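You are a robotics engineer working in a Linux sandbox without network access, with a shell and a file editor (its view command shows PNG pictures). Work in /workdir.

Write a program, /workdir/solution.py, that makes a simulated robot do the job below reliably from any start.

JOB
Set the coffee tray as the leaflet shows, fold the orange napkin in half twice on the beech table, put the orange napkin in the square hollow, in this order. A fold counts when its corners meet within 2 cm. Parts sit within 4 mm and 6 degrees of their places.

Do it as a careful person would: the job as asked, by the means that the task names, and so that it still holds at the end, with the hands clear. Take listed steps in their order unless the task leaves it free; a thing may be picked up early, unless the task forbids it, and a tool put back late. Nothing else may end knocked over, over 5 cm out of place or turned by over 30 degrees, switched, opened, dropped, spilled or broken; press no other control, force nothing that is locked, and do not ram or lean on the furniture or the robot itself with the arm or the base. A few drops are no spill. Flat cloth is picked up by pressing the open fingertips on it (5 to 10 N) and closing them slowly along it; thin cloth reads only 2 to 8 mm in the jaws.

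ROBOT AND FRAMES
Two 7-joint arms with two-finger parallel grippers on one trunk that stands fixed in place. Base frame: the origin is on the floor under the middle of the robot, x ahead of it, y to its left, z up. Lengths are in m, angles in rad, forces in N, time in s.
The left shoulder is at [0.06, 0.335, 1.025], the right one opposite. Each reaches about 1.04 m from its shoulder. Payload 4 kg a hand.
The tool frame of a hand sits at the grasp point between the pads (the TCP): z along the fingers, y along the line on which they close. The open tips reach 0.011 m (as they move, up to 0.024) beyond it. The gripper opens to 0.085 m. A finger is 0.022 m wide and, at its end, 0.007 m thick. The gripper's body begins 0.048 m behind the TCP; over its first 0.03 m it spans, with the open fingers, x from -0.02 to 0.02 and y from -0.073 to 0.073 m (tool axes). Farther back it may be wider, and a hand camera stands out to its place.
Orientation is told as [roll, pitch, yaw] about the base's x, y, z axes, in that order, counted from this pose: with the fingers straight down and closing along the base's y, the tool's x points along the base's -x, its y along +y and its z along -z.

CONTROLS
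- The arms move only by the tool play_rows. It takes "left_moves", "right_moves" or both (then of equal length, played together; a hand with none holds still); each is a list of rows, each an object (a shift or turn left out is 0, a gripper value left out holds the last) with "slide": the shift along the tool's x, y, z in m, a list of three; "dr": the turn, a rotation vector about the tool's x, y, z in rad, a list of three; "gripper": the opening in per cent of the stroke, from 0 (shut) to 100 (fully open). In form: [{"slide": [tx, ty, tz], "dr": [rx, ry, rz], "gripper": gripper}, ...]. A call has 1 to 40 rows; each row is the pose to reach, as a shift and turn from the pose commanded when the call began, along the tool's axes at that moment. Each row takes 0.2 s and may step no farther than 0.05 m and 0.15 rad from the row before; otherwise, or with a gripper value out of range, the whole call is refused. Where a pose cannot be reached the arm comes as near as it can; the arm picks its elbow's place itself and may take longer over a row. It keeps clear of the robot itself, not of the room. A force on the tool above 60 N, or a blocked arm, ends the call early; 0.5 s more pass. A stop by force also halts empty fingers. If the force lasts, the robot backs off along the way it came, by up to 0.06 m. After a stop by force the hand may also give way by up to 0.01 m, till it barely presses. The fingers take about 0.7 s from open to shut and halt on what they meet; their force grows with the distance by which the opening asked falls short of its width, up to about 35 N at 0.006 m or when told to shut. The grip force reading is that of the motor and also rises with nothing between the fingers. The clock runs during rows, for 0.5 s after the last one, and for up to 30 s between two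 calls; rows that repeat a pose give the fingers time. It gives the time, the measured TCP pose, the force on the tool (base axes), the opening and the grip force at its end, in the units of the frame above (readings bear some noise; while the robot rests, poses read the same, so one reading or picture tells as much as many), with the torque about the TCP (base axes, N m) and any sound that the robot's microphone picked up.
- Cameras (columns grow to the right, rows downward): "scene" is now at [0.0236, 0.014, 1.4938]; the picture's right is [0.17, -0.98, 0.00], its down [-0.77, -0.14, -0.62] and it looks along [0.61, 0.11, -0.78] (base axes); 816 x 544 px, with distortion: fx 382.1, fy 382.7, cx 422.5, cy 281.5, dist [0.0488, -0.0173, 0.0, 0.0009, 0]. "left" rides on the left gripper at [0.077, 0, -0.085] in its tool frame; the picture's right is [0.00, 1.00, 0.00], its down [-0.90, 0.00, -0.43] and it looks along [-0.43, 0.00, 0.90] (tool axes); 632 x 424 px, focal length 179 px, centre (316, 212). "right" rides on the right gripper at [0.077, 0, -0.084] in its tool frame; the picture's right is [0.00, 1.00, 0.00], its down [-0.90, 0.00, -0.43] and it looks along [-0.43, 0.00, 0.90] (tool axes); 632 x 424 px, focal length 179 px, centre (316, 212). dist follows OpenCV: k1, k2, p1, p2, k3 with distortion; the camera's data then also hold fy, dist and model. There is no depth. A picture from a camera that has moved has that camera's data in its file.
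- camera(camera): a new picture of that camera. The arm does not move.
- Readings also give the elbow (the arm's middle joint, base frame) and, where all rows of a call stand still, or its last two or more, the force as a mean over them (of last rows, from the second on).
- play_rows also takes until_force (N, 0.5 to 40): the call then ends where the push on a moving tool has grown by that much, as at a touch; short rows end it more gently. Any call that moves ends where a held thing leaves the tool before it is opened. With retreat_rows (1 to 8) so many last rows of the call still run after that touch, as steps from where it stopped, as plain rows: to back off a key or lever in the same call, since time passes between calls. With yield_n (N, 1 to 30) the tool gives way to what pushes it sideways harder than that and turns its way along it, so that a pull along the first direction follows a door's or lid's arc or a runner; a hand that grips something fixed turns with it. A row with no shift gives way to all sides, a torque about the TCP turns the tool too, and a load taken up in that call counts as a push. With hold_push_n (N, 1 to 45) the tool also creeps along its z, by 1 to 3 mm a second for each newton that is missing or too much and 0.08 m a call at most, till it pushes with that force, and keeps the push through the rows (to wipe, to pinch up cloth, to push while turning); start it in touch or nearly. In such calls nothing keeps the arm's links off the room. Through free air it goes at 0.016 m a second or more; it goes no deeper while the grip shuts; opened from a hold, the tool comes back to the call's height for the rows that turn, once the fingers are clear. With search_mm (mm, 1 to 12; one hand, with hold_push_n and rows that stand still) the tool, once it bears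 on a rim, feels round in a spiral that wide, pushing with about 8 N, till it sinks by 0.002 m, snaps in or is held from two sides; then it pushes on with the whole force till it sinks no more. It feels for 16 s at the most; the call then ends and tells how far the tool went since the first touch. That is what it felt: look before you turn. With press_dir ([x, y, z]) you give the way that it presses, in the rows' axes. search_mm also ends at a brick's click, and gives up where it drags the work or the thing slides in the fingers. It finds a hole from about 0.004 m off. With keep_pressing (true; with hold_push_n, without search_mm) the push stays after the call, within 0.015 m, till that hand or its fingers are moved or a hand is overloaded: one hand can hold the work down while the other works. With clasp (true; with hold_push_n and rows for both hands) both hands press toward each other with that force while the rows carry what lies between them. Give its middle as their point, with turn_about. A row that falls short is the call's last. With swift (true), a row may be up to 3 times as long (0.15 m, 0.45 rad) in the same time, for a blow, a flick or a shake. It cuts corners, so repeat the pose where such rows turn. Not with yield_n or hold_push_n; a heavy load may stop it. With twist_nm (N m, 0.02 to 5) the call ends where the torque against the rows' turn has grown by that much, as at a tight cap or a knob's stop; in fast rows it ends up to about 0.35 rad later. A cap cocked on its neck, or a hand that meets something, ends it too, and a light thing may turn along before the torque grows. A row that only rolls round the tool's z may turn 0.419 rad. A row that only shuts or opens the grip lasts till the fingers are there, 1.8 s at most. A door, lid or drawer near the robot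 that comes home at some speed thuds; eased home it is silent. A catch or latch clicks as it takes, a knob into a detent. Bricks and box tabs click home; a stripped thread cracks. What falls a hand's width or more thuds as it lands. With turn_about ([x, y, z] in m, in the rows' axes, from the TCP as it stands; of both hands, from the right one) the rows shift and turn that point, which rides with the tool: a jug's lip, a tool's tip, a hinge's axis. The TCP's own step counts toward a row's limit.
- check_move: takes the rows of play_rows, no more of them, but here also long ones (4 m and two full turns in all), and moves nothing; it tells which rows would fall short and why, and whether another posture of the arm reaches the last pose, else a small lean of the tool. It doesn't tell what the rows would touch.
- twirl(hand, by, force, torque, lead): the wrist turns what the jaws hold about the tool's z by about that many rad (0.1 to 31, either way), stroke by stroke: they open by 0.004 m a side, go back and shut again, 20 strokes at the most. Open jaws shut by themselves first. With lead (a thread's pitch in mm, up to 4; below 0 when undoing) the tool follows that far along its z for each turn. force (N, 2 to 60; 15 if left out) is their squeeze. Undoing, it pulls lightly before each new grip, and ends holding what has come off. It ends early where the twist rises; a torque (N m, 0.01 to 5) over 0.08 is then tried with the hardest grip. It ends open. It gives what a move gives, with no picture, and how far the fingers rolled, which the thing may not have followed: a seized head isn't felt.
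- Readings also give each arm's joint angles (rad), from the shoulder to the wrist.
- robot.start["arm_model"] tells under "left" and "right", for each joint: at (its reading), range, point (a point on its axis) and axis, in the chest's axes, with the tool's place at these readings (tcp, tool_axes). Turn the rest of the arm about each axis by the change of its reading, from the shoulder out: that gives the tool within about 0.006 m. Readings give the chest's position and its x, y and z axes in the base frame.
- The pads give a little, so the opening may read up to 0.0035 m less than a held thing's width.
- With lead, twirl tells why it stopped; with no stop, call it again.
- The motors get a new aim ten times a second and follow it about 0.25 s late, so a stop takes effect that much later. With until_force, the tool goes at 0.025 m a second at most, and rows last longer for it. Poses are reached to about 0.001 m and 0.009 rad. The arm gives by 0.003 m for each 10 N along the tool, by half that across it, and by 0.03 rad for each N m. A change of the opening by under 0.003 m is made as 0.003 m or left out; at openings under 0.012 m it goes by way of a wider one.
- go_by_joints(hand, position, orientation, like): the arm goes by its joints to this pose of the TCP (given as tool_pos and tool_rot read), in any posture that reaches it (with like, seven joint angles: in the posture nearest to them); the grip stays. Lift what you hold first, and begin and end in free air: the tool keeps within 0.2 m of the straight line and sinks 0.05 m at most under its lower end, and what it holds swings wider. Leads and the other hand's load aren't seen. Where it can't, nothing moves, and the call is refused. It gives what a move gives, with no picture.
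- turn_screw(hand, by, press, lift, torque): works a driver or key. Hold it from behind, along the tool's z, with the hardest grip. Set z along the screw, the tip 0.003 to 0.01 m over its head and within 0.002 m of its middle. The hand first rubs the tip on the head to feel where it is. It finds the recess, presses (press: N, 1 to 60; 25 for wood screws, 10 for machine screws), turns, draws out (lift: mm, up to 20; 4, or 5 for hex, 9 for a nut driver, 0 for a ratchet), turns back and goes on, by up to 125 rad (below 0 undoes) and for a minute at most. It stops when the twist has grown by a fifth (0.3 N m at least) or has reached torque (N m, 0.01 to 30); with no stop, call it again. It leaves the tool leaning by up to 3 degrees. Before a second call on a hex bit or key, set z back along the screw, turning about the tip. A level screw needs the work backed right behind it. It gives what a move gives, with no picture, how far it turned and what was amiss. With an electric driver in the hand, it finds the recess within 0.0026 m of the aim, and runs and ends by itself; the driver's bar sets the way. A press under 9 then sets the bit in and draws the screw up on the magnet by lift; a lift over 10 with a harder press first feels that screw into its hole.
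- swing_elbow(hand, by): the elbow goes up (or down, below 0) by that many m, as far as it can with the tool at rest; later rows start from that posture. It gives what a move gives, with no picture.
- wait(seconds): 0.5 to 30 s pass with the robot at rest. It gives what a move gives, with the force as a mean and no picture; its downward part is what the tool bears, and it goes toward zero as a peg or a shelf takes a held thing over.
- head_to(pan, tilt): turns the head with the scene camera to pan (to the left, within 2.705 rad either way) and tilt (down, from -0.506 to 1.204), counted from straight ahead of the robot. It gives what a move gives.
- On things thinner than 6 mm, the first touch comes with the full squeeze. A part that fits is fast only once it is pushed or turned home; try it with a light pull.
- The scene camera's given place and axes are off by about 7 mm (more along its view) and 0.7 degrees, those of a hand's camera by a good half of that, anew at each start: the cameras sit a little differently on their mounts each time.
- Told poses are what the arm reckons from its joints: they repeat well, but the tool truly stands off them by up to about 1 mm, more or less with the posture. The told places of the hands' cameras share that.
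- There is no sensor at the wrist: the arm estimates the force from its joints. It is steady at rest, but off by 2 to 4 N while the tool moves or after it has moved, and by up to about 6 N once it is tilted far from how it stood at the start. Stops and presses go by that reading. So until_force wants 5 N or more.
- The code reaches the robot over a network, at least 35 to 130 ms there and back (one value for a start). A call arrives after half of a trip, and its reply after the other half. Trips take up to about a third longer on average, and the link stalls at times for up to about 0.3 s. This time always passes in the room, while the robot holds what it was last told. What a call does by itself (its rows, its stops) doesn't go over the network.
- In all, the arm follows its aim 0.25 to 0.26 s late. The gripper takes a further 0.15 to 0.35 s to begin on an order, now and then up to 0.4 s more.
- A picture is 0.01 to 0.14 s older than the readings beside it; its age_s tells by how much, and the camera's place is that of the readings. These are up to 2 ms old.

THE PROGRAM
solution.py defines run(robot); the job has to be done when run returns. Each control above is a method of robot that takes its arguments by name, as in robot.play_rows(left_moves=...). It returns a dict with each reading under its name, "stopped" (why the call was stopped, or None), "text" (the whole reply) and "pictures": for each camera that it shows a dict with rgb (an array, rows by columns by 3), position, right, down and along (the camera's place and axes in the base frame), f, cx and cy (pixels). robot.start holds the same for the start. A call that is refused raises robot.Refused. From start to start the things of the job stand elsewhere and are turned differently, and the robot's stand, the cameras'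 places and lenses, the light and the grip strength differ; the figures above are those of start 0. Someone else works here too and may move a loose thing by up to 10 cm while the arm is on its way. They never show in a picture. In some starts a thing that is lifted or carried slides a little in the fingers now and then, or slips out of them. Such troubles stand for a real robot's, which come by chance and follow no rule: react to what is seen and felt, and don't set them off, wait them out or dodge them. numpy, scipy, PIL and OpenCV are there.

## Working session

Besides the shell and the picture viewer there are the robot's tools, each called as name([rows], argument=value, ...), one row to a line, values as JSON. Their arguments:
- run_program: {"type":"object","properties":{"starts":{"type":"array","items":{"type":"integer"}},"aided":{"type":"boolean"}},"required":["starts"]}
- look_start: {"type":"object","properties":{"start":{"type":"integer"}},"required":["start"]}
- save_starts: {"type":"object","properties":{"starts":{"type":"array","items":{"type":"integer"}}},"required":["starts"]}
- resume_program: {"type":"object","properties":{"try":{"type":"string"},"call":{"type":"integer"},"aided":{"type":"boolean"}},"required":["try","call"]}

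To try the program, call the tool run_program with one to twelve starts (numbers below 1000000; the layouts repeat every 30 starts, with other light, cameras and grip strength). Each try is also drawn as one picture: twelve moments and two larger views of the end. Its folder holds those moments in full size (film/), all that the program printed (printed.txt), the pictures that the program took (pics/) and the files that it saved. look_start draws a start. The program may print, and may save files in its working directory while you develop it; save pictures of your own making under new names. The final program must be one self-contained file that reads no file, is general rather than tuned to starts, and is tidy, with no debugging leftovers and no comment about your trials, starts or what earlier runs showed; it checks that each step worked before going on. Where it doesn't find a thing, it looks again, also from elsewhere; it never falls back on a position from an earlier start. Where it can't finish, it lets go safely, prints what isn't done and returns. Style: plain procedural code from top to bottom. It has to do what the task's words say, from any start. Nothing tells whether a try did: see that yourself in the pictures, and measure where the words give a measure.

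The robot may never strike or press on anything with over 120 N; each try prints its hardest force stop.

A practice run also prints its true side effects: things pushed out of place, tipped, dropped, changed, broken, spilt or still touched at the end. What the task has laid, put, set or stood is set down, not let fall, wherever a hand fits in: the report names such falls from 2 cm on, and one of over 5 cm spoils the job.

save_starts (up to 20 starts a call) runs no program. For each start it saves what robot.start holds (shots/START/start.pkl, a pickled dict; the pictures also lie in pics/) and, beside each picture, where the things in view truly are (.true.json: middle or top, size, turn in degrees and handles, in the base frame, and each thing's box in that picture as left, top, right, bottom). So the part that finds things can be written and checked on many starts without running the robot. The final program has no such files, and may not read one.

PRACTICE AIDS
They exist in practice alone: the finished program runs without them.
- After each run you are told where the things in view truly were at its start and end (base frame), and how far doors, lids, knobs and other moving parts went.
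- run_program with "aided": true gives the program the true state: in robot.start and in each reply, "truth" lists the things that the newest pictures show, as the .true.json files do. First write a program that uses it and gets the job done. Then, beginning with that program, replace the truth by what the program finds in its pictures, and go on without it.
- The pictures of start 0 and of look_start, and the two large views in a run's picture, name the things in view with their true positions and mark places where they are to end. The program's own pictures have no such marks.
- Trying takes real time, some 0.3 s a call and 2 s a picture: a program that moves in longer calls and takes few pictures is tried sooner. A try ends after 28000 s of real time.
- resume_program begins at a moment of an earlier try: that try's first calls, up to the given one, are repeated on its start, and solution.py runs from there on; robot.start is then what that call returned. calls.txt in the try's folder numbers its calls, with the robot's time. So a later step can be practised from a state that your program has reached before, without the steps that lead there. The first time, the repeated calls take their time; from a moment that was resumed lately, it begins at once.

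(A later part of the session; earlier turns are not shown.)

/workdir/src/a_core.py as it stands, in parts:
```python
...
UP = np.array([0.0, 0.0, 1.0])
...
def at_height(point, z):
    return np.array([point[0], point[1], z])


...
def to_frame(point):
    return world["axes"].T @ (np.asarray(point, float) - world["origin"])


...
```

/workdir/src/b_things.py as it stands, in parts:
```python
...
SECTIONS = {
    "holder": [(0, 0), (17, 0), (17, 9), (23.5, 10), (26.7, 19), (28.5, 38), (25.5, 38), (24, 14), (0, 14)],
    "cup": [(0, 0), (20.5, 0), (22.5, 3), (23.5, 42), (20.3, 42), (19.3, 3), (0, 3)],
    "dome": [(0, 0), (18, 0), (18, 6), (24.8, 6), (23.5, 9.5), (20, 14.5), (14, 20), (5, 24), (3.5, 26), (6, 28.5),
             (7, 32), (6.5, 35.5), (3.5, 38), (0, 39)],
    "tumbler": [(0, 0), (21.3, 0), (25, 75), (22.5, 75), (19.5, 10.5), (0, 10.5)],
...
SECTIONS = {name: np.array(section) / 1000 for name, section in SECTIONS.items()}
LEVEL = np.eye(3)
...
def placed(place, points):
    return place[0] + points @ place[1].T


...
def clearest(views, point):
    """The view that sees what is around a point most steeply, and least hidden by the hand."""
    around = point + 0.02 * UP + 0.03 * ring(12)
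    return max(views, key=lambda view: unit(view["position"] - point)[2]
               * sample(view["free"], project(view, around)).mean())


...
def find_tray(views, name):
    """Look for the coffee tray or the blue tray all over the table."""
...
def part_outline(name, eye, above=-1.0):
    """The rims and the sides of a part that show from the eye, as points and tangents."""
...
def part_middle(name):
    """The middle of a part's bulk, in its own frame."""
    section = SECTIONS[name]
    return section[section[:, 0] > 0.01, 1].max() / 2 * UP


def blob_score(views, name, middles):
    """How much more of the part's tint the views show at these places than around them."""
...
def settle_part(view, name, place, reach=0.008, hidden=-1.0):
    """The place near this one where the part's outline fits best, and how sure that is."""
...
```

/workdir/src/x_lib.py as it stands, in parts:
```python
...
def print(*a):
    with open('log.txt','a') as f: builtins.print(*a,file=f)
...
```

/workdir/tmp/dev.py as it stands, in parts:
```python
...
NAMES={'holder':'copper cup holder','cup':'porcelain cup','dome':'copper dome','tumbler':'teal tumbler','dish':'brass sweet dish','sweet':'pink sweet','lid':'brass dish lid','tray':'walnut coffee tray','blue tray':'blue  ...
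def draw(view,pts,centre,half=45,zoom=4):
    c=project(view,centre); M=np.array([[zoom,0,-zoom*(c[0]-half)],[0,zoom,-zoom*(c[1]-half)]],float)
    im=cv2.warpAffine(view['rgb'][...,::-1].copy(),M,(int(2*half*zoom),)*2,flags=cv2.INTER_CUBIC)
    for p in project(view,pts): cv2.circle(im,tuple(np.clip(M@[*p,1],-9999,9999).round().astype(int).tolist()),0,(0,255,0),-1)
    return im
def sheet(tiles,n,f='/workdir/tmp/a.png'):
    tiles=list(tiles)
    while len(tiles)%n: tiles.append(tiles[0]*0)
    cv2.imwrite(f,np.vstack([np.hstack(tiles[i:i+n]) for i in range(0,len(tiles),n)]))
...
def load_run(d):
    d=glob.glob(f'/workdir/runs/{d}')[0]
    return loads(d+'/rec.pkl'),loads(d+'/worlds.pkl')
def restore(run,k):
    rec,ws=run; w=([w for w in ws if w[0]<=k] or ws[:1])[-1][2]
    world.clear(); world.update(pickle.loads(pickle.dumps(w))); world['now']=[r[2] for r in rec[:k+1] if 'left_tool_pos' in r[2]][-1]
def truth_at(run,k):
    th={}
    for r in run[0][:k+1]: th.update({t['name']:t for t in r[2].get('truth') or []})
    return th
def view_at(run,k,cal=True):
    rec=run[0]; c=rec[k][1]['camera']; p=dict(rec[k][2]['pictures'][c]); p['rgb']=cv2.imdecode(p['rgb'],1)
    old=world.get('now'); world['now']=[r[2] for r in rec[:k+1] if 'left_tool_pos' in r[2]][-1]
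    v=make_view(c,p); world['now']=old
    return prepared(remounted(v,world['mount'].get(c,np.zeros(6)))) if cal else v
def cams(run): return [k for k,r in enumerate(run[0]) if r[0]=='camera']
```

```bash
cd /workdir && cat src/c_parts.py src/w_run.py src/z_dev.py
```

```text
# ---------------------------------------------------------------- getting about

TRAVEL_HEIGHT = 0.145


def rest_pose(hand):
    return at_height(shoulder(hand) + 0.46 * direction(0.35 * SIDE[hand]), 0.26), tool_axes(0.0, 0.2)


def route(hand, position, axes):
    """The way to a pose over all that stands on the table."""
    here, turned = pose(hand)
    return [(at_height(here, max(here[2], TRAVEL_HEIGHT)), turned),
            (at_height(position, max(position[2], TRAVEL_HEIGHT)), axes), (position, axes)]


def make_room(hand, point):
    """Send the other hand to its rest if it is near where this one is to work."""
    other = OTHER[hand]
    here = pose(other)[0]
    if (here[1] - point[1]) * SIDE[other] < 0.36 and np.linalg.norm(here - rest_pose(other)[0]) > 0.02:
        move({other: route(other, *rest_pose(other))})


def travel(hand, position, axes):
    make_room(hand, position)
    if np.linalg.norm(pose(hand)[0] - position) > 0.002 or np.abs(pose(hand)[1] - axes).max() > 0.02:
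        rise, *rest = route(hand, position, axes)
        if rise[0][2] > pose(hand)[0][2] + 0.01:
            move({hand: [rise]})
        move({hand: rest}, opening=STROKE)


def nearer_hand(point):
    return min(HANDS, key=lambda hand: np.linalg.norm(point - shoulder(hand)))


def look_at(point, distance=0.3, hand=None):
    hand = hand or nearer_hand(point)
    travel(hand, *view_pose(hand, point, distance))
    return look(hand)


def survey():
    """Find the table, learn how the hand cameras sit, and find the trays, the napkin and the parts."""
    robot = world["robot"]
    pan, tilt = robot.start["head pan, tilt"]
    for offset in (0.0, 0.6, -0.6, 1.2, -1.2):
        world["now"] = robot.head_to(pan=pan + offset, tilt=tilt)
        if find_table(prepared(snapshot("scene"))):
            break
    else:
        return False
    shots = {hand: [] for hand in HANDS}
    targets = {hand: np.array([0.18, 0.26 * SIDE[hand], 0.0]) for hand in HANDS}
    sense = {hand: np.sign(winding(hand)) for hand in HANDS}
    for distance in (0.3, 0.35):
        for heading, tilt in ((2.7, 0.1), (1.9, 0.45), (1.1, 0.0), (0.2, 0.2), (-0.6, 0.45)):
            move({hand: [view_pose(hand, target, distance, bearing(hand, target) + sense[hand] * heading, tilt)]
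                  for hand, target in targets.items()}, opening=STROKE)
            for hand in HANDS:
                shots[hand].append(snapshot(hand))
        mounts = {hand: find_mount(shots[hand]) for hand in HANDS}
        if all(sure for _, sure in mounts.values()):
            break
    world["mount"] = {hand: mounts[hand][0] for hand in HANDS}
    views = {hand: [prepared(remounted(shot, world["mount"][hand])) for shot in shots[hand][-4:]] for hand in HANDS}
    world["table tint"] = {hand: table_tint(views[hand]) for hand in HANDS}
    settle_table(views["left"] + views["right"])
    return take_stock(views["left"][1:] + views["right"][1:])


def take_stock(views):
    """Find the trays, the napkin and the loose parts; look again, also from elsewhere, for what is missing."""
    for x, y in ((0.2, 0.25), (0.1, 0.12), (0.3, 0.36), (None, None)):
        if views and find_tray(views, "tray") and find_tray(views, "blue tray"):
            find_heap(views)
            if all([find_part(views, name) for name in SECTIONS if name not in world["set"]]):
                return True
        if x is not None:
            views = [look_at(np.array([x, y * SIDE[hand], 0.0])) for hand in HANDS]
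    return False


# ---------------------------------------------------------------- setting the tray

# Where a part is held: height on its axis, how far the fingertips go past that, and its width there.
HOLDS = {"holder": (0.029, 0.013, 0.057), "cup": (0.038, 0.007, 0.047), "dome": (0.032, 0.006, 0.014),
         "tumbler": (0.062, 0.018, 0.05), "dish": (0.026, 0.011, 0.059), "sweet": (0.014, 0.005, 0.038),
         "lid": (0.027, 0.008, 0.016)}
# What a part sits in, how high over that thing's foot, and how far it sinks in.
SEATS = {"holder": ("tray", HOLLOW_FLOOR, 0.008), "cup": ("holder", 0.014, 0.024), "dome": ("cup", 0.036, 0.006),
         "tumbler": ("tray", HOLLOW_FLOOR, 0.008), "dish": ("tray", HOLLOW_FLOOR, 0.008),
         "sweet": ("dish", 0.009, 0.025), "lid": ("dish", 0.028, 0.006)}
JAW_ROOM = 0.015
ON_THE_FLAT = np.eye(6)[[0, 1, 2, 5]] * [[0.01], [0.01], [0.002], [0.05]]


def obstacles(*but):
    """Points on the tops of the table, the trays, the heaped napkin and the parts."""
    ground = table_grid(0.008, 0.0).reshape(-1, 3)
    ground[:, 2] = ground_height(ground)
    clouds = [ground, placed(world["blue tray"], rectangle(BLUE_TRAY_SIZE - 0.004)[0] + 0.014 * UP), world["heap"]]
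    for name, section in SECTIONS.items():
        if name in world and name not in but:
            levels = np.vstack([np.linspace(a, b, int(np.linalg.norm(b - a) / 0.008) + 2)[1:]
                                for a, b in zip(section, section[1:]) if b[1] > a[1]])
            clouds += [placed(world[name], radius * ring(int(1200 * radius) + 1) + z * UP) for radius, z in levels]
    return np.vstack(clouds)


def clearance(position, axes, opening, cloud, enough=0.01):
    """The least gap between the gripper and the points, up to what is enough."""
    local = (cloud - position) @ axes
    boxes = gripper_boxes(opening)
    local = local[((local > boxes.min((0, 1)) - enough) & (local < boxes.max((0, 1)) + enough)).all(1), None]
    return np.maximum(boxes[:, 0] - local, local - boxes[:, 1]).max(-1).min(initial=enough)


def hold_position(name, place, axes):
    height, depth, span = HOLDS[name]
    return placed(place, height * UP) - (tip_length(span) - depth) * axes[:, 2]


def seat(name):
    base, height, _ = SEATS[name]
    return placed(world[base], at_height(HOLLOWS[name], height) if base == "tray" else height * UP)


def best_heading(hand, name, foot, tilt, cloud):
    """The best tool axes of this tilt for holding the part where it stands on foot, with their merit."""
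    choices = [(-np.inf, None)]
    for offset in np.arange(-1.6, 2.1, 0.1):
        axes = tool_axes(bearing(hand, foot) + offset, tilt)
        position = hold_position(name, (foot, LEVEL), axes)
        if reaches(hand, position, axes) and reaches(hand, at_height(position, TRAVEL_HEIGHT), axes):
            gap = clearance(position, axes, HOLDS[name][2] + JAW_ROOM, cloud)
            choices.append((min(gap, 0.004) * 400 + gap * 100 - 0.1 * offset ** 2, axes))
    return max(choices, key=lambda choice: choice[0])


def plan_carry(hand, name, goal):
    """How the hand best takes the part to the goal: (merit, hand, goal, axes to pick, axes to put)."""
    cloud = obstacles(name, SEATS[name][0]) if SEATS[name][0] in world["set"] else obstacles(name)
    near = [cloud[np.linalg.norm(cloud - foot, axis=1) < 0.2] for foot in (world[name][0], goal)]
    plans = []
    for tilt in np.arange(0.0, 0.75, 0.07):
        pick = best_heading(hand, name, world[name][0], tilt, near[0])
        put = best_heading(hand, name, goal + 0.016 * UP * (name == "sweet"), tilt, near[1])
        plans.append((pick[0] + put[0] - 0.5 * tilt - 4 * tilt ** 2, hand, goal, pick[1], put[1]))
    return max(plans, key=lambda plan: plan[0])


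def relay_spot(name):
    """A free place on the table that both hands reach well."""
    spots = grid(np.arange(0.08, 0.3, 0.015), np.arange(-0.4, 0.4, 0.015), [0.0]).reshape(-1, 3)
    spots[:, 2] = ground_height(spots)
    cloud = obstacles(name)
    costs = []
    for spot in spots:
        gaps = np.linalg.norm((cloud - spot)[:, :2], axis=1) - np.clip(cloud[:, 2], 0.01, 0.04)
        room = gaps[np.abs(cloud[:, 2] - spot[2]) > 0.002].min()
        costs.append(max(np.linalg.norm(spot - shoulder(hand)) for hand in HANDS) - 10 * min(room, 0.045))
    return spots[np.argmin(costs)]


def peek_position(target, axes, height):
    """Where the TCP is at this height when its camera sees the target past what the fingers hold."""
    start = target - 0.066 * axes[:, 0]
    return start + (height - start[2]) / axes[2, 2] * axes[:, 2]


def holds(hand, name):
    return abs(width(hand) - HOLDS[name][2] + 0.001) < 0.005


def pick(hand, name, axes):
    """Look at the part from close by and grip it, unless it has been moved. Tells whether it is held."""
    expected = world[name][0]
    top = expected + SECTIONS[name][:, 1].max() * UP
    travel(hand, peek_position(top, axes, max(top[2] + 0.06, 0.115)), axes)
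    if not find_part([look(hand)], name):
        del world[name]
        return False
    if np.linalg.norm(world[name][0] - expected) > 0.008:
        return False
    position, opening = hold_position(name, world[name], axes), HOLDS[name][2] + JAW_ROOM
    move({hand: [(at_height(position, pose(hand)[0][2]), axes), (at_height(position, top[2] + 0.035), axes)]},
         opening=opening)
    if not move({hand: [(position, axes)]}, speed=0.05, until_force=10):
        grip([hand], np.linspace(opening, HOLDS[name][2] - 0.009, 4))
    if not holds(hand, name):
        let_go(hand, opening)
        return False
    look(hand)
    position, axes = pose(hand)
    world["held"] = (world[name][0] - position) @ axes * [1, 0, 1], axes.T @ world[name][1]
    return True


def let_go(hand, opening):
    grip([hand], np.linspace(width(hand), opening, 4)[1:])
    shift([hand], max(TRAVEL_HEIGHT - pose(hand)[0][2], 0.04) * UP, speed=0.12)


def carry_height(name, way, cloud):
    """The least height of the TCP at which hand and part clear everything along a way of two poses."""
    spin = Rotation.from_matrix(way[1][1] @ way[0][1].T).as_rotvec()
    height = max(position[2] for position, _ in way)
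    for share in np.linspace(0, 1, 30):
        position, axes = way[0][0] + share * (way[1][0] - way[0][0]), turn(share * spin) @ way[0][1]
        foot = axes @ world["held"][0]
        below = np.linalg.norm((cloud - position - foot)[:, :2], axis=1) < SECTIONS[name][:, 0].max() + 0.012
        height = max(height, cloud[below, 2].max(initial=0.0) + 0.012 - foot[2])
        while clearance(at_height(position, height), axes, HOLDS[name][2], cloud) < 0.008:
            height += 0.005
    return height


def carry(hand, name, position, axes):
    """Bring the held part over this position, no higher than need be. Tells whether it is still held."""
    here, turned = pose(hand)
    height = carry_height(name, [(here, turned), (position, axes)], obstacles(name))
    up = at_height(here, height), turned
    move({hand: [up, up, (at_height(position, height), axes)]}, speed=0.15)
    return holds(hand, name)


def see_tray(views):
    """Measure the coffee tray anew; what has been set on it goes along."""
    place, share = fit_outline(views, tray_outline, world["tray"], ON_THE_FLAT, (5, 3, 2, 1.5))
    world["score"] = share
    if share > 0.35:
        world["tray"] = place
    elif not find_tray(views, "tray"):
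        return False
    for name, foot in world["set"].items():
        world[name] = placed(world["tray"], foot), LEVEL
    return True


def see_seat(views, name):
    base = SEATS[name][0]
    if not see_tray(views):
        return False
    if base != "tray":
        rim = SECTIONS[base][:, 1].max() - 0.012
        world[base], _ = fit_outline(views, lambda eye: part_outline(base, eye, rim), world[base], SLIDE, (2, 1.5))
    return True


def lower(hand, foot, axes, sink):
    """Lower the held part till its foot is there. Tells how far short of that something stopped it."""
    position = foot - axes @ world["held"][0]
    over = at_height(position, pose(hand)[0][2]), axes
    move({hand: [over, over, (position + (sink + 0.006) * UP, axes)]}, speed=0.1)
    move({hand: [(position, axes)]}, speed=0.01, until_force=6)
    return pose(hand)[0][2] - position[2]


def put_in_seat(hand, name, axes):
    """Look at the seat past the held part and lower the part into it, trying beside it if it meets a rim."""
    sink = SEATS[name][2]
    height = (seat(name) - axes @ world["held"][0])[2] + sink + 0.015
    if not carry(hand, name, peek_position(seat(name) + sink * UP, axes, height), axes):
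        return
    see_seat([look(hand)], name)
    if not carry(hand, name, seat(name) - axes @ world["held"][0], axes):
        return
    # The fingers don't fit into the dish, so the sweet is let go when they are just over its rim.
    fingertips = HOLDS[name][0] - HOLDS[name][1] - 0.01 * abs(axes[2, 0])
    spare = max(sink - fingertips, 0.0) * (name == "sweet")
    for offset in np.vstack([np.zeros(3), 0.0025 * ring(6)[[0, 3, 1, 4, 2, 5]]]):
        if lower(hand, seat(name) + offset + spare * UP, axes, sink - spare) < 0.003 or not holds(hand, name):
            return
        shift([hand], 0.006 * UP)


def sits_right(hand, name):
    """Look from two places whether the part is level and home in its seat."""
    axes, views = pose(hand)[1], []
    for side in (-0.045, 0.045):
        travel(hand, peek_position(seat(name) + 0.03 * UP, axes, TRAVEL_HEIGHT) + side * axes[:, 1], axes)
        views.append(look(hand))
    see_tray(views)
    hidden = SEATS[name][2] * (name != "sweet")
    place, score = settle_part(views[0], name, (seat(name), LEVEL), 0.005, hidden)
    place, share = fit_outline(views, lambda eye: part_outline(name, eye, hidden), place, ANY_WAY)
    offset = place[0] - seat(name)
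    world["score"] = offset, place[1][:2, 2], score, share
    if min(score, share) < 0.25:
        del world[name]
        return False
    world[name] = place
    return np.hypot(*offset[:2]) < 0.0037 and abs(offset[2]) < 0.004 and place[1][2, 2] > np.cos(0.09)


def set_part(name):
    """Bring a part to its seat, by way of a free spot between the hands where one alone doesn't reach."""
    for _ in range(8):
        if name not in world and not take_stock([]) and name not in world:
            return False
        merit, hand, goal, pick_axes, put_axes = plan_carry(nearer_hand(seat(name)), name, seat(name))
        direct = merit > 3.5 or np.linalg.norm(world[name][0] - shoulder(hand)) < 0.8
        if not direct:
            merit, hand, goal, pick_axes, put_axes = plan_carry(nearer_hand(world[name][0]), name, relay_spot(name))
        if merit == -np.inf:
            return False
        make_room(hand, goal)
        if not pick(hand, name, pick_axes):
            continue
        if direct:
            put_in_seat(hand, name, put_axes)
        elif carry(hand, name, goal - put_axes @ world["held"][0], put_axes):
            lower(hand, goal - 0.001 * UP, put_axes, 0.003)
        kept = holds(hand, name)
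        let_go(hand, HOLDS[name][2] + JAW_ROOM)
        world[name] = goal, LEVEL
        if not kept:
            del world[name]
        elif direct and sits_right(hand, name):
            world["set"][name] = (at_height(world[name][0], seat(name)[2]) - world["tray"][0]) @ world["tray"][1]
            return True
    return False


def run(robot):
    world.clear()
    world.update(robot=robot, now=robot.start, axes=LEVEL, origin=TABLE_HEIGHT * UP, set={}, heap=np.zeros((0, 3)))
    survey()
    for name in SECTIONS:
        if not set_part(name):
            print("Not done:", name)
            return


# ---- practice only
import pickle, time, functools, traceback
np.set_printoptions(suppress=True, linewidth=250, precision=4)
REC = []; TRUTH = {}; DEPTH = [0]; T0 = time.time(); NPIC = [0]
NAMES={'holder':'copper cup holder','cup':'porcelain cup','dome':'copper dome','tumbler':'teal tumbler','dish':'brass sweet dish','sweet':'pink sweet','lid':'brass dish lid','tray':'walnut coffee tray','blue tray':'blue cup tray'}
def log(*a):
    with open('log.txt', 'a') as f: print(' ' * DEPTH[0], *a, file=f)
def brief(x):
    if isinstance(x, np.ndarray):
        if x.shape == (3, 3): return 'R(h%.2f t%.2f)' % (np.arctan2(x[1, 0], x[0, 0]), np.arccos(min(1, abs(x[2, 2]))))
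        return str(x.round(4).tolist()) if x.size <= 12 else f'<{x.shape}>'
    if isinstance(x, dict): return '<view>' if 'rgb' in x else '{' + ', '.join(f'{k}:{brief(v)}' for k, v in x.items()) + '}'
    if isinstance(x, (list, tuple)): return '(' + ', '.join(brief(v) for v in x[:8]) + ')'
    if isinstance(x, (float, np.floating)): return '%.4f' % x
    return str(x)
class Spy:
    def __init__(s, r): s.r = r; s.start = r.start; s.Refused = r.Refused; s.keep('start', {}, r.start)
    def keep(s, n, kw, out):
        o = dict(out); o['pictures'] = {c: {**p, 'rgb': cv2.imencode('.png', p['rgb'])[1]} for c, p in (out.get('pictures') or {}).items()}
        REC.append(1)
        with open('rec.pkl', 'ab') as f: pickle.dump((n, kw, o), f)
        for t in out.get('truth') or []:
            old = TRUTH.get(t['name']); TRUTH[t['name']] = t
            if t['name'] in NAMES.values() and 'origin' in world and (old is None or np.abs(np.subtract(old['centre'], t['centre'])).max() > 0.0005 or old['tilt'] != t['tilt']):
                log('   TRUE', t['name'], to_frame(t['centre'])[:2], 'foot %.3f' % (t['foot_top_z'][0] - 0.74), 'tilt', t['tilt'], 'yaw', t['yaw'])
            if 'napkin' in t['name'] and 'origin' in world and (old is None or np.abs(np.subtract(old['own_corners'], t['own_corners'])).max() > 0.002):
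                log('   TRUE napkin', [(to_frame(c) * 1000).round().astype(int).tolist() for c in t['own_corners']], t.get('lies_open'), 'top %.3f' % (t['top_z'] - 0.74), {k: v for k, v in t.items() if k not in ('name','centre','corners','top_z','own_corners','lies_open','box')})
    def __getattr__(s, n):
        def call(**kw):
            out = getattr(s.r, n)(**kw)
            if n == 'camera': log(f'#{len(REC)} cam', kw['camera'])
            elif n != 'wait' and 'clock' in out:
                hs = [h for h in HANDS if h + '_moves' in kw]; old = world['now']; world['now'] = out; txt = []
                for h in hs:
                    p, A = pose(h); world['now'] = old; p0, A0 = pose(h); world['now'] = out
                    miss = np.linalg.norm(p0 + A0 @ kw[h + '_moves'][-1].get('slide', [0, 0, 0]) - p)
                    txt.append(f"{h[0].upper()}{len(kw[h + '_moves'])} {(p * 1000).round(1).tolist()} {brief(A)} F{np.round(out[h + '_ft_force']).astype(int).tolist()} w{out[h + '_width'] * 1000:.1f}" + (f' MISS{miss * 1000:.0f}' if miss > 0.004 else ''))
                world['now'] = old
                extra = [l for l in out['text'].split('\n') if not l.startswith(('left_', 'right_', 'chest', 'head', 'clock')) and l.strip() and 'joints allow' not in l]
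                log(f"#{len(REC)} t{out['clock']:.0f}/{time.time() - T0:.0f}", n if n != 'play_rows' else '', *txt, ' '.join(extra)[:260])
            s.keep(n, kw, out)
            return out
        return call
def traced(f):
    @functools.wraps(f)
    def g(*a, **k):
        quiet = f.__name__.startswith(('find_', 'see_', 'plan_', 'relay'))
        if not quiet: log('>', f.__name__, brief(a), brief(k) if k else '')
        world.pop('score', None); DEPTH[0] += 1
        if not quiet:
            with open('worlds.pkl', 'ab') as fh: pickle.dump((len(REC), f.__name__, {k: v for k, v in world.items() if k not in ('robot', 'now')}), fh)
        out = f(*a, **k); DEPTH[0] -= 1
        name = next((x for x in a if isinstance(x, str) and x in NAMES), None)
        log('<', f.__name__, name or '', brief(out), brief(world.pop('score', '')), brief(world[name]) if name in world and quiet else '')
        return out
    return g
for _n in 'find_table find_mount take_stock find_tray find_part set_part plan_carry relay_spot pick put_in_seat see_tray see_seat lower sits_right'.split() + globals().get('TRACE', []):
    if _n in globals(): globals()[_n] = traced(globals()[_n])
_run = run
def run(robot):
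    try: _run(Spy(robot))
    except Exception: log(traceback.format_exc()); print(traceback.format_exc()[-600:])
    print('real', round(time.time() - T0), 'clock', world['now']['clock'])
```

```bash
cd /workdir && cat src/x_lib.py src/x3.py src/x4.py; cat tmp/dev.py tmp/t11.py
```

```text
import numpy as np, pickle, time, cv2
from scipy.spatial.transform import Rotation as Rot
R0=np.diag([-1.,1.,-1.])
S={}
PICS={}
def rot(r=0,p=0,y=0): return Rot.from_euler('xyz',[r,p,y]).as_matrix()@R0
def pose(h): return np.array(S['r'][h+'_tool_pos']),rot(*S['r'][h+'_tool_rot'])
def init(robot): S['robot']=robot; S['r']=robot.start
def nap(r=None):
    for t in (r or S['r']).get('truth') or []:
        if 'napkin' in t['name']: return t
def report(tag,hs):
    r=S['r']
    print(f"[{r['clock']}] {tag} {time.time()-S['t']:.1f}s",*[f"{h} p{r[h+'_tool_pos']} r{r[h+'_tool_rot']} F{r[h+'_ft_force']} w{r[h+'_width']} g{r[h+'_gripper_force']}" for h in hs],r['stopped'],[l for l in r['text'].split('\n') if not l.startswith(('left','right','chest','head','clock'))])
def play(rows,**kw):
    S['t']=time.time()
    S['r']=S['robot'].play_rows(**{h+'_moves':v for h,v in rows.items()},**kw); report('play',list(rows))
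def go(step=0.04,opts={},nmin=1,**goals):
    n=nmin
    for h,(p,R,g) in goals.items():
        p0,Ra=pose(h); n=max(n,int(np.linalg.norm(np.array(p)-p0)/step)+1,int(Rot.from_matrix(Ra.T@R).magnitude()/0.13)+1)
    n=min(n,40)
    kw={}
    for h,(p,R,g) in goals.items():
        p0,Ra=pose(h); d=Ra.T@(np.array(p)-p0); w=Rot.from_matrix(Ra.T@R).as_rotvec()
        kw[h]=[dict(slide=(d*(i+1)/n).tolist(),dr=(w*(i+1)/n).tolist(),**({} if g is None else dict(gripper=g))) for i in range(n)]
    play(kw,**opts)
def cam(n,c):
    r=S['robot'].camera(camera=c); PICS[n]=r['pictures'][c]; PICS[n]['truth']=r.get('truth'); PICS[n]['state']={k:v for k,v in S['r'].items() if k not in('pictures','truth')}
    t=nap(r)
    if t: print(n,t['own_corners'],t.get('lies_open'),{k:v for k,v in t.items() if k not in ('own_corners','lies_open','name','box','corners')})
    pickle.dump(PICS,open('pics.pkl','wb'))
    return t
def tool(heading,tilt,roll=0):
    return Rot.from_euler('z',heading).as_matrix()@Rot.from_euler('y',-tilt).as_matrix()@np.diag([1.,-1,-1])@Rot.from_euler('z',roll).as_matrix()
def project(pic,P):
    d=np.asarray(P,float)-pic['position']; z=np.maximum(d@pic['along'],1e-3); x=d@pic['right']/z; y=d@pic['down']/z
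    k1,k2,p1,p2,k3=pic.get('dist',np.zeros(5)); r2=np.minimum(x*x+y*y,3); k=1+r2*(k1+r2*(k2+r2*k3))
    xd=x*k+2*p1*x*y+p2*(r2+2*x*x); yd=y*k+p1*(r2+2*y*y)+2*p2*x*y
    return np.stack([pic['f']*xd+pic['cx'],pic.get('fy',pic['f'])*yd+pic['cy']],-1)
def topview(pic,x0=0.42,x1=1.0,y0=-0.15,y1=0.45,z=0.742,res=0.001):
    X,Y=np.meshgrid(np.arange(x1,x0,-res),np.arange(y1,y0,-res),indexing='ij')
    P=np.stack([X,Y,X*0+z],-1); uv=project(pic,P).astype(np.float32)
    return cv2.remap(pic['rgb'],uv[...,0],uv[...,1],cv2.INTER_CUBIC),P
def napmask(im):
    f=cv2.GaussianBlur(im.astype(np.float32),(0,0),1.5); R,G,B=f[...,0],f[...,1],f[...,2]
    m=((R-G)/np.maximum(R-B,10)>0.58)&(np.log((R+3)/(G+3))>0.38)&(R>120)
    m=cv2.morphologyEx(m.astype(np.uint8),cv2.MORPH_CLOSE,np.ones((9,9)))
    c=max(cv2.findContours(m,0,1)[0],key=cv2.contourArea)
    return c[:,0]
def joints():
    r=S['r']; print('   J',r['left_joint angles'],r['left_elbow'],r['right_joint angles'],r['right_elbow'])
def path(step=0.04,opts={},**goals):
    cur={h:pose(h) for h in goals}; out={h:[] for h in goals}
    for k in range(len(next(iter(goals.values())))):
        n=1
        for h in goals:
            p,R,g=goals[h][k]; p0,Ra=cur[h]; n=max(n,int(np.linalg.norm(np.array(p)-p0)/step)+1,int(Rot.from_matrix(Ra.T@R).magnitude()/0.14)+1)
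        for h in goals:
            p,R,g=goals[h][k]; p=np.array(p,float); p0,Ra=cur[h]; w=Rot.from_matrix(Ra.T@R).as_rotvec()
            out[h]+=[(p0+(p-p0)*(i+1)/n,Ra@Rot.from_rotvec(w*(i+1)/n).as_matrix(),g) for i in range(n)]; cur[h]=(p,R)
    N=len(out[h])
    for a in range(0,N,40):
        kw={}
        for h in goals:
            p0,Ra=pose(h)
            if a: p0,Ra,_=out[h][a-1]
            kw[h]=[dict(slide=(Ra.T@(p-p0)).tolist(),dr=Rot.from_matrix(Ra.T@R).as_rotvec().tolist(),**({} if g is None else dict(gripper=g))) for p,R,g in out[h][a:a+40]]
        play(kw,**opts)
        if S['r']['stopped']: break
def tipto(p,R,reach=0.023):
    return np.array(p,float)-R[:,2]*reach+np.array([0,0,0.011*abs(R[2,0])])
def pinch(h,xy,R,op=40,force=7):
    p=tipto([xy[0],xy[1],0.74],R)
    path(**{h:[(p+[0,0,0.09],R,op),(p+[0,0,0.012],R,op)]})
    Ra=pose(h)[1]
    play({h:[dict(gripper=g) for g in [op]*5+list(np.linspace(op,0,5)[1:])]},hold_push_n=force,press_dir=(Ra.T@[0,0,-1.]).tolist())
def park():
    l,r=pose('left')[0],pose('right')[0]
    L,Rr=np.array([0.55,0.5,1.0]),np.array([0.55,-0.3,1.0])
    path(left=[((l+L)/2,rot(0,0,-1.6),50),(L,tool(-0.3,0.4),50)],right=[((r+Rr)/2,rot(0,0,-1.5),50),(Rr,tool(0.3,0.4),50)])
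    joints()
import builtins
def print(*a):
    with open('log.txt','a') as f: builtins.print(*a,file=f)
SH={'left':np.array([0.06,0.335,1.025]),'right':np.array([0.06,-0.335,1.025])}
def truth():
    return np.array(cam('t%d'%len(PICS),'scene')['own_corners'])
def orient(h,xy,close_dir,mint=0.0):
    az=np.arctan2(*(np.array(xy)-SH[h][:2])[::-1])
    hd=np.arctan2(close_dir[1],close_dir[0])+np.pi/2
    hd=az+(hd-az+np.pi/2)%np.pi-np.pi/2
    for t in np.arange(mint,0.9,0.05):
        R=tool(hd,t); W=tipto([*xy,0.74],R)-0.3095*R[:,2]
        if np.linalg.norm(W+[0,0,0.08]-SH[h])<0.715: break
    print('orient',h,np.round(xy,3),round(hd,2),round(t,2))
    return R
def pinch(h,xy,R,op=50,force=7):
    p=tipto([xy[0],xy[1],0.74],R)
    path(**{h:[(p+[0,0,0.08],R,op),(p+[0,0,0.004],R,op)]})
    cam('pa%d'%S.setdefault('n',0),h)
    Ra=pose(h)[1]
    play({h:[dict(gripper=g) for g in [op]*3+list(np.linspace(op,0,6)[1:])]},hold_push_n=force,press_dir=(Ra.T@[0,0,-1.]).tolist())
    path(**{h:[(p+[0,0,0.03],R,0)]})
    cam('pb%d'%S['n'],h); S['n']+=1
    return S['r'][h+'_width']>0.0004
def tp(p,R): return np.array(p,float)-R[:,2]*0.02
def pinch2(goal,op=45,force=7):
    ps={h:tipto([*xy,0.74],R) for h,(xy,R) in goal.items()}
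    path(**{h:[(ps[h]+[0,0,0.08],R,op),(ps[h]+[0,0,0.003],R,op)] for h,(xy,R) in goal.items()});joints()
    for h in goal:
        Ra=pose(h)[1]
        play({h:[dict(gripper=g) for g in [op]*3+list(np.linspace(op,0,6)[1:])]},hold_push_n=force,press_dir=(Ra.T@[0,0,-1.]).tolist())
def away(op=50):
    path(**{h:[(pose(h)[0]+[0,0,0.08],pose(h)[1],None),(p,R,op)] for h,p,R in (('left',[0.55,0.5,1.0],tool(-0.3,0.4)),('right',[0.55,-0.3,1.0],tool(0.3,0.4)))})
def unit(v): return v/np.linalg.norm(v)
def corner_pinch(h,k):
    for inset,across in ((0.022,True),(0.02,False),(0.035,True)):
        t=cam('t%d'%len(PICS),'scene'); c=np.array(t['own_corners'])[k,:2]
        d=np.array(t['centre'][:2])-c; d/=np.linalg.norm(d)
        xy=c+d*inset
        if pinch(h,xy,orient(h,xy,[-d[1],d[0]] if across else d),op=55): return True
    raise Exception('no pinch')
def run(robot):
    init(robot); park()
    t=cam('s0','scene'); c=np.array(t['centre'][:2])-[0.04,0]
    R=orient('left',c,[0,1]); assert pinch('left',c,R,op=35)
    RL,RR=tool(-0.7,0.9),tool(0.7,0.9)
    path(left=[(tp([*c,0.9],R),R,0),(tp([0.7,0.08,1.17],RL),RL,0)])
    robot.wait(seconds=1)
    C=truth(); k=C[:,2].argmin(); d=1.17-C[k,2]; print('hang',d)
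    e=np.array([-0.8,0.6,0]); p0=np.array([0.7,0.08,0.74+d]); RL3,RR3=tool(-0.7,0.4),tool(0.7,0.4)
    path(step=0.03,left=[(tp(p0,RL),RL,0),(tp(p0+(e-[0,0,1])*(d-0.06),RL3),RL3,0),(tp(p0+e*(d+0.03)-[0,0,d-0.05],RL3),RL3,0)])
    corner_pinch('right',k)
    w=(d-0.025)/2
    pl,Rl=pose('left');pr,Rr=pose('right')
    path(left=[(pl+[0,0,0.15],Rl,0),(tp([0.76,0.13+w,1.07],RL),RL,0)],right=[(pr+[0,0,0.15],Rr,0),(tp([0.76,0.13-w,1.07],RR),RR,0)]);joints()
    robot.wait(seconds=1)
    C=truth(); k2=C[:,2].argmin(); d=1.07-C[k2,2]; print('hang',d,k,k2); PICS['h1']=PICS[list(PICS)[-1]]
    L=lambda s,Ra,Rb:[(tp([0.76,0.13+s*w,0.74+d],Ra),Ra,0),(tp([0.76-d+0.05,0.13+s*w,0.79],Rb),Rb,0),(tp([0.76-d-0.03,0.13+s*w,0.765],Rb),Rb,0)]
    path(step=0.03,left=L(1,RL,RL3),right=L(-1,RR,RR3)); joints()
    play(dict(left=[dict(gripper=50)])); path(left=[(pose('left')[0]+[0,0.05,0.12],RL3,50)])
    cam('h2','scene')
    corner_pinch('left',k2)
    w=0.133
    pl,Rl=pose('left');pr,Rr=pose('right')
    path(left=[(pl+[0,0,0.15],Rl,0),(tp([0.85,0.13+w,1.07],RL),RL,0)],right=[(pr+[0,0,0.15],Rr,0),(tp([0.85,0.13-w,1.07],RR),RR,0)]);joints()
    robot.wait(seconds=1);cam('h3','scene'); d=0.29
    L=lambda s,Ra,Rb:[(tp([0.85,0.13+s*w,0.74+d],Ra),Ra,0),(tp([0.85-d+0.05,0.13+s*w,0.79],Rb),Rb,0),(tp([0.85-d-0.04,0.13+s*w,0.755],Rb),Rb,0)]
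    path(step=0.03,left=L(1,RL,RL3),right=L(-1,RR,RR3)); joints()
    cam('h4','scene')
    play(dict(left=[dict(gripper=50)],right=[dict(gripper=50)]))
    path(left=[(pose('left')[0]+[0,0,0.08],RL3,50),([0.55,0.5,1.0],tool(-0.3,0.4),50)],right=[(pose('right')[0]+[0,0,0.08],RR3,50),([0.55,-0.3,1.0],tool(0.3,0.4),50)])
    cam('h5','scene')
def opn(hs,op=45): play({h:[dict(gripper=g) for g in (op/2,op)] for h in hs})
def run(robot):
    init(robot)
    C=truth()[:,:2]; A,B,Cc,D=C
    ev=unit(Cc-D); eu=np.array([ev[1],-ev[0]]); hd=np.arctan2(eu[1],eu[0])
    # drag by far corners
    pl=Cc-0.016*eu-0.022*ev; pr=D-0.016*(eu-ev)
    RL=tool(hd-np.pi/2,0.1); RR=tool(hd+np.pi/4,0.45)
    pinch2(dict(left=(pl,RL),right=(pr,RR)))
    path(step=0.015,left=[(tipto([0.785,0.115+0.124,0.745],RL),RL,0)],right=[(tipto([0.785,0.115-0.128,0.745],RR),RR,0)])
    opn(['left','right']); away()
    C=truth()[:,:2]; A,B,Cc,D=C; PICS['s0']=PICS[list(PICS)[-1]]
    ev=unit(Cc-D+B-A); eu=np.array([ev[1],-ev[0]]); hd=np.arctan2(eu[1],eu[0])
    iu,iv=0.014,0.03
    pl=B+iu*eu-iv*ev; pr=A+iu*eu+iv*ev
    RL=tool(hd-np.pi/2,0.3); RR=tool(hd+np.pi/2,0.3)
    pinch2(dict(left=(pl,RL),right=(pr,RR)))
    cam('l0','left');cam('r0','right')
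    def arc(p,R,pts): return [(tipto([*(p+eu*a),0.742+b],R),R,0) for a,b in pts]
    pts=[(-0.02,0.03),(-0.05,0.09),(-0.02,0.13),(0.03,0.135)]
    path(step=0.02,left=arc(pl,RL,pts),right=arc(pr,RR,pts)); cam('l1','left');cam('r1','right');cam('s1','scene')
    pts=[(0.07,0.11),(0.11,0.07)]
    path(step=0.02,left=arc(pl,RL,pts),right=arc(pr,RR,pts)); cam('l2','left');cam('r2','right');C=np.array(cam('s2','scene')['own_corners'])[:,:2]
    A,B,Cc,D=C; pl=Cc-iu*eu-iv*ev; pr=D-iu*eu+iv*ev; pts=[(-0.01,0.025),(0,0.005)]
    path(step=0.02,left=arc(pl,RL,pts),right=arc(pr,RR,pts)); cam('l3','left');cam('r3','right');cam('s3','scene')
    opn(['left','right']);cam('l4','left');cam('r4','right')
    away(); C=np.array(cam('s4','scene')['own_corners'])[:,:2]; A,B,Cc,D=C
    ev=unit(Cc-D+B-A); eu=np.array([ev[1],-ev[0]]); hd=np.arctan2(eu[1],eu[0])
    p=(B+Cc)/2-0.06*eu-0.018*ev; R=tool(hd,0.1)
    pinch2(dict(left=(p,R)),op=60); cam('l5','left')
    q=(A+D)/2-0.06*eu+0.018*ev
    path(step=0.02,left=[(tipto([*(p+(q-p)*a),0.742+b],R),R,0) for a,b in [(0.1,0.05),(0.3,0.105),(0.5,0.12),(0.7,0.1),(0.9,0.05),(1,0.008)]]); cam('l6','left');cam('s6','scene')
    opn(['left'],50);cam('l7','left'); away(); cam('s7','scene')
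import glob,pickle,time,sys
for f in sorted(glob.glob('/workdir/src/[a-w]_*.py')): exec(compile(open(f).read(),f,'exec'))
np.set_printoptions(suppress=True,linewidth=200,precision=4)
def load9(s):
    p=pickle.load(open(f'/workdir/runs/009_start{s}/pics.pkl','rb')); world.update(axes=np.eye(3),origin=np.array([0,0,0.74])); V={}; th={}
    for n,q in p.items():
        world['now']=q['state']; V[n]=make_view(n[:-1],q); th.update({t['name']:t for t in q['truth']})
    for h in HANDS:
        v0=V[h+'0']; A=v0['axes'].T@v0['tool'][1]; b=v0['axes'].T@(v0['tool'][0]-v0['position'])
        for n,v in V.items():
            if n.startswith(h): v['tool']=v['position']+v['axes']@b,v['axes']@A
    return V,th
import json
def load_shot(s):
    st=pickle.load(open(f'/workdir/shots/{s}/start.pkl','rb')); world.update(axes=np.eye(3),origin=np.array([0,0,0.74]),now=st); th={}
    for f in glob.glob(f'/workdir/shots/{s}/pics/*.true.json'): th.update({t['name']:t for t in json.load(open(f))['things']})
    return {c:make_view(c,p) for c,p in st['pictures'].items()},th
NAMES={'holder':'copper cup holder','cup':'porcelain cup','dome':'copper dome','tumbler':'teal tumbler','dish':'brass sweet dish','sweet':'pink sweet','lid':'brass dish lid','tray':'walnut coffee tray','blue tray':'blue cup tray'}
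def draw(view,pts,centre,half=45,zoom=4):
    c=project(view,centre); M=np.array([[zoom,0,-zoom*(c[0]-half)],[0,zoom,-zoom*(c[1]-half)]],float)
    im=cv2.warpAffine(view['rgb'][...,::-1].copy(),M,(int(2*half*zoom),)*2,flags=cv2.INTER_CUBIC)
    for p in project(view,pts): cv2.circle(im,tuple(np.clip(M@[*p,1],-9999,9999).round().astype(int).tolist()),0,(0,255,0),-1)
    return im
def sheet(tiles,n,f='/workdir/tmp/a.png'):
    tiles=list(tiles)
    while len(tiles)%n: tiles.append(tiles[0]*0)
    cv2.imwrite(f,np.vstack([np.hstack(tiles[i:i+n]) for i in range(0,len(tiles),n)]))
def yaw(R): return round(np.degrees(np.arctan2(R[1,0],R[0,0])),1)
def loads(f):
    out=[]
    with open(f,'rb') as fh:
        while True:
            try: out.append(pickle.load(fh))
            except EOFError: return out
def load_run(d):
    d=glob.glob(f'/workdir/runs/{d}')[0]
    return loads(d+'/rec.pkl'),loads(d+'/worlds.pkl')
def restore(run,k):
    rec,ws=run; w=([w for w in ws if w[0]<=k] or ws[:1])[-1][2]
    world.clear(); world.update(pickle.loads(pickle.dumps(w))); world['now']=[r[2] for r in rec[:k+1] if 'left_tool_pos' in r[2]][-1]
def truth_at(run,k):
    th={}
    for r in run[0][:k+1]: th.update({t['name']:t for t in r[2].get('truth') or []})
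    return th
def view_at(run,k,cal=True):
    rec=run[0]; c=rec[k][1]['camera']; p=dict(rec[k][2]['pictures'][c]); p['rgb']=cv2.imdecode(p['rgb'],1)
    old=world.get('now'); world['now']=[r[2] for r in rec[:k+1] if 'left_tool_pos' in r[2]][-1]
    v=make_view(c,p); world['now']=old
    return prepared(remounted(v,world['mount'].get(c,np.zeros(6)))) if cal else v
def cams(run): return [k for k,r in enumerate(run[0]) if r[0]=='camera']
exec(open('/workdir/tmp/dev.py').read())
travel=lambda *a:None
for d in sys.argv[1:]:
    run=load_run(d); C=cams(run)
    for k,f,w in run[1]:
        if f=='take_stock':
            restore(run,k); ks=[c for c in C if c<k][-6:] if k<60 else [c for c in C if c>=k][:2]; vs=[view_at(run,c) for c in ks]; find_tray(vs,'tray'); find_tray(vs,'blue tray'); o=[]
            for n in SECTIONS:
                if n not in world['set']: world.pop(n,None); find_part(vs,n); o.append((n,np.round(world['score'],2).tolist()))
            print(d,k,o)
        if f=='sits_right':
            restore(run,k); n=[n for n in SECTIONS if n not in world['set']][0]; it=iter([c for c in C if c>=k]); look=lambda h:view_at(run,next(it))
            print(d,k,n,sits_right('right',n),world['score'])
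```

View /workdir/start0/pics/000_scene.png

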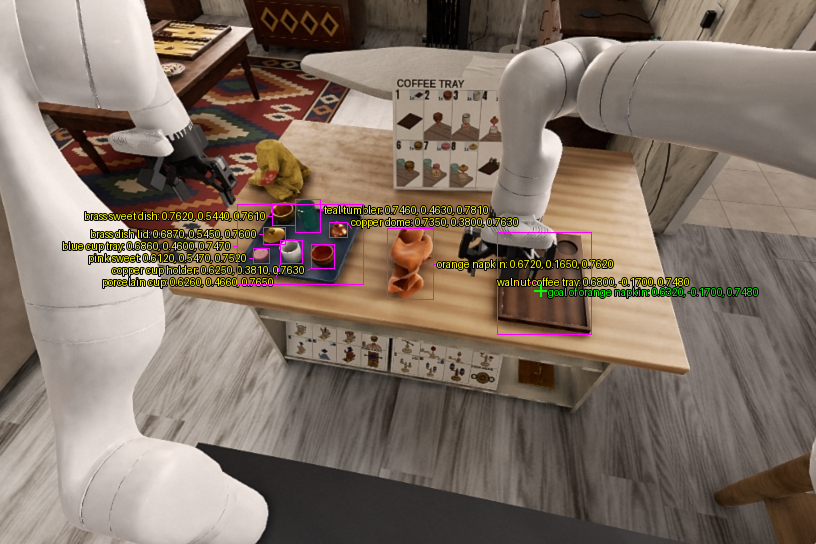

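```bash
cd /workdir && cat > tmp/t12.py <<'EOF'
exec(open('/workdir/tmp/dev.py').read())
tiles=[]
for d in sys.argv[1:]:
    run=load_run(d); C=cams(run)
    for k,f,w in run[1]:
        if f=='take_stock' and k<60:
            restore(run,k); ks=[c for c in C if c<k][-6:]; vs=[view_at(run,c) for c in ks]; find_tray(vs,'tray'); find_tray(vs,'blue tray'); o=[]
            th=truth_at(run,k)
            for n in SECTIONS:
                c=at_height(to_frame(th[NAMES[n]]['centre']),0.004); v=clearest(vs,c)
                pl,sc=settle_part(v,n,(c,LEVEL)); b=blob_score([v],n,placed(pl,part_middle(n))[None])[0]
                o.append((n,round(float(sc),2),round(float(b),2)))
                if n in('dome','holder','lid'): tiles.append(draw(v,placed(pl,part_outline(n,v['position']-pl[0])[0]),pl[0]+0.02*UP,30,5))
            print(d,o)
sheet(tiles,6)
EOF
python3 tmp/t12.py 010_start0 010_start13 010_start26 010_start3
```

```text
010_start0 [('holder', 0.51, 1.0), ('cup', 0.76, 1.0), ('dome', 0.45, 0.67), ('tumbler', 0.84, 1.0), ('dish', 0.78, 0.74), ('sweet', 1.0, 0.9), ('lid', 0.8, 1.0)]
010_start13 [('holder', 0.69, 0.98), ('cup', 0.69, 1.0), ('dome', 0.73, 0.58), ('tumbler', 0.78, 1.0), ('dish', 0.77, 0.63), ('sweet', 0.94, 0.85), ('lid', 0.7, 0.82)]
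010_start26 [('holder', 0.55, 1.0), ('cup', 0.87, 1.0), ('dome', 0.57, 0.67), ('tumbler', 0.9, 1.0), ('dish', 0.7, 0.43), ('sweet', 1.0, 0.91), ('lid', 0.77, 0.93)]
010_start3 [('holder', 0.34, 0.82), ('cup', 0.18, 0.74), ('dome', 0.36, 0.54), ('tumbler', 0.11, 0.23), ('dish', 0.23, 0.45), ('sweet', 0.02, 0.05), ('lid', 0.07, 0.17)]
```

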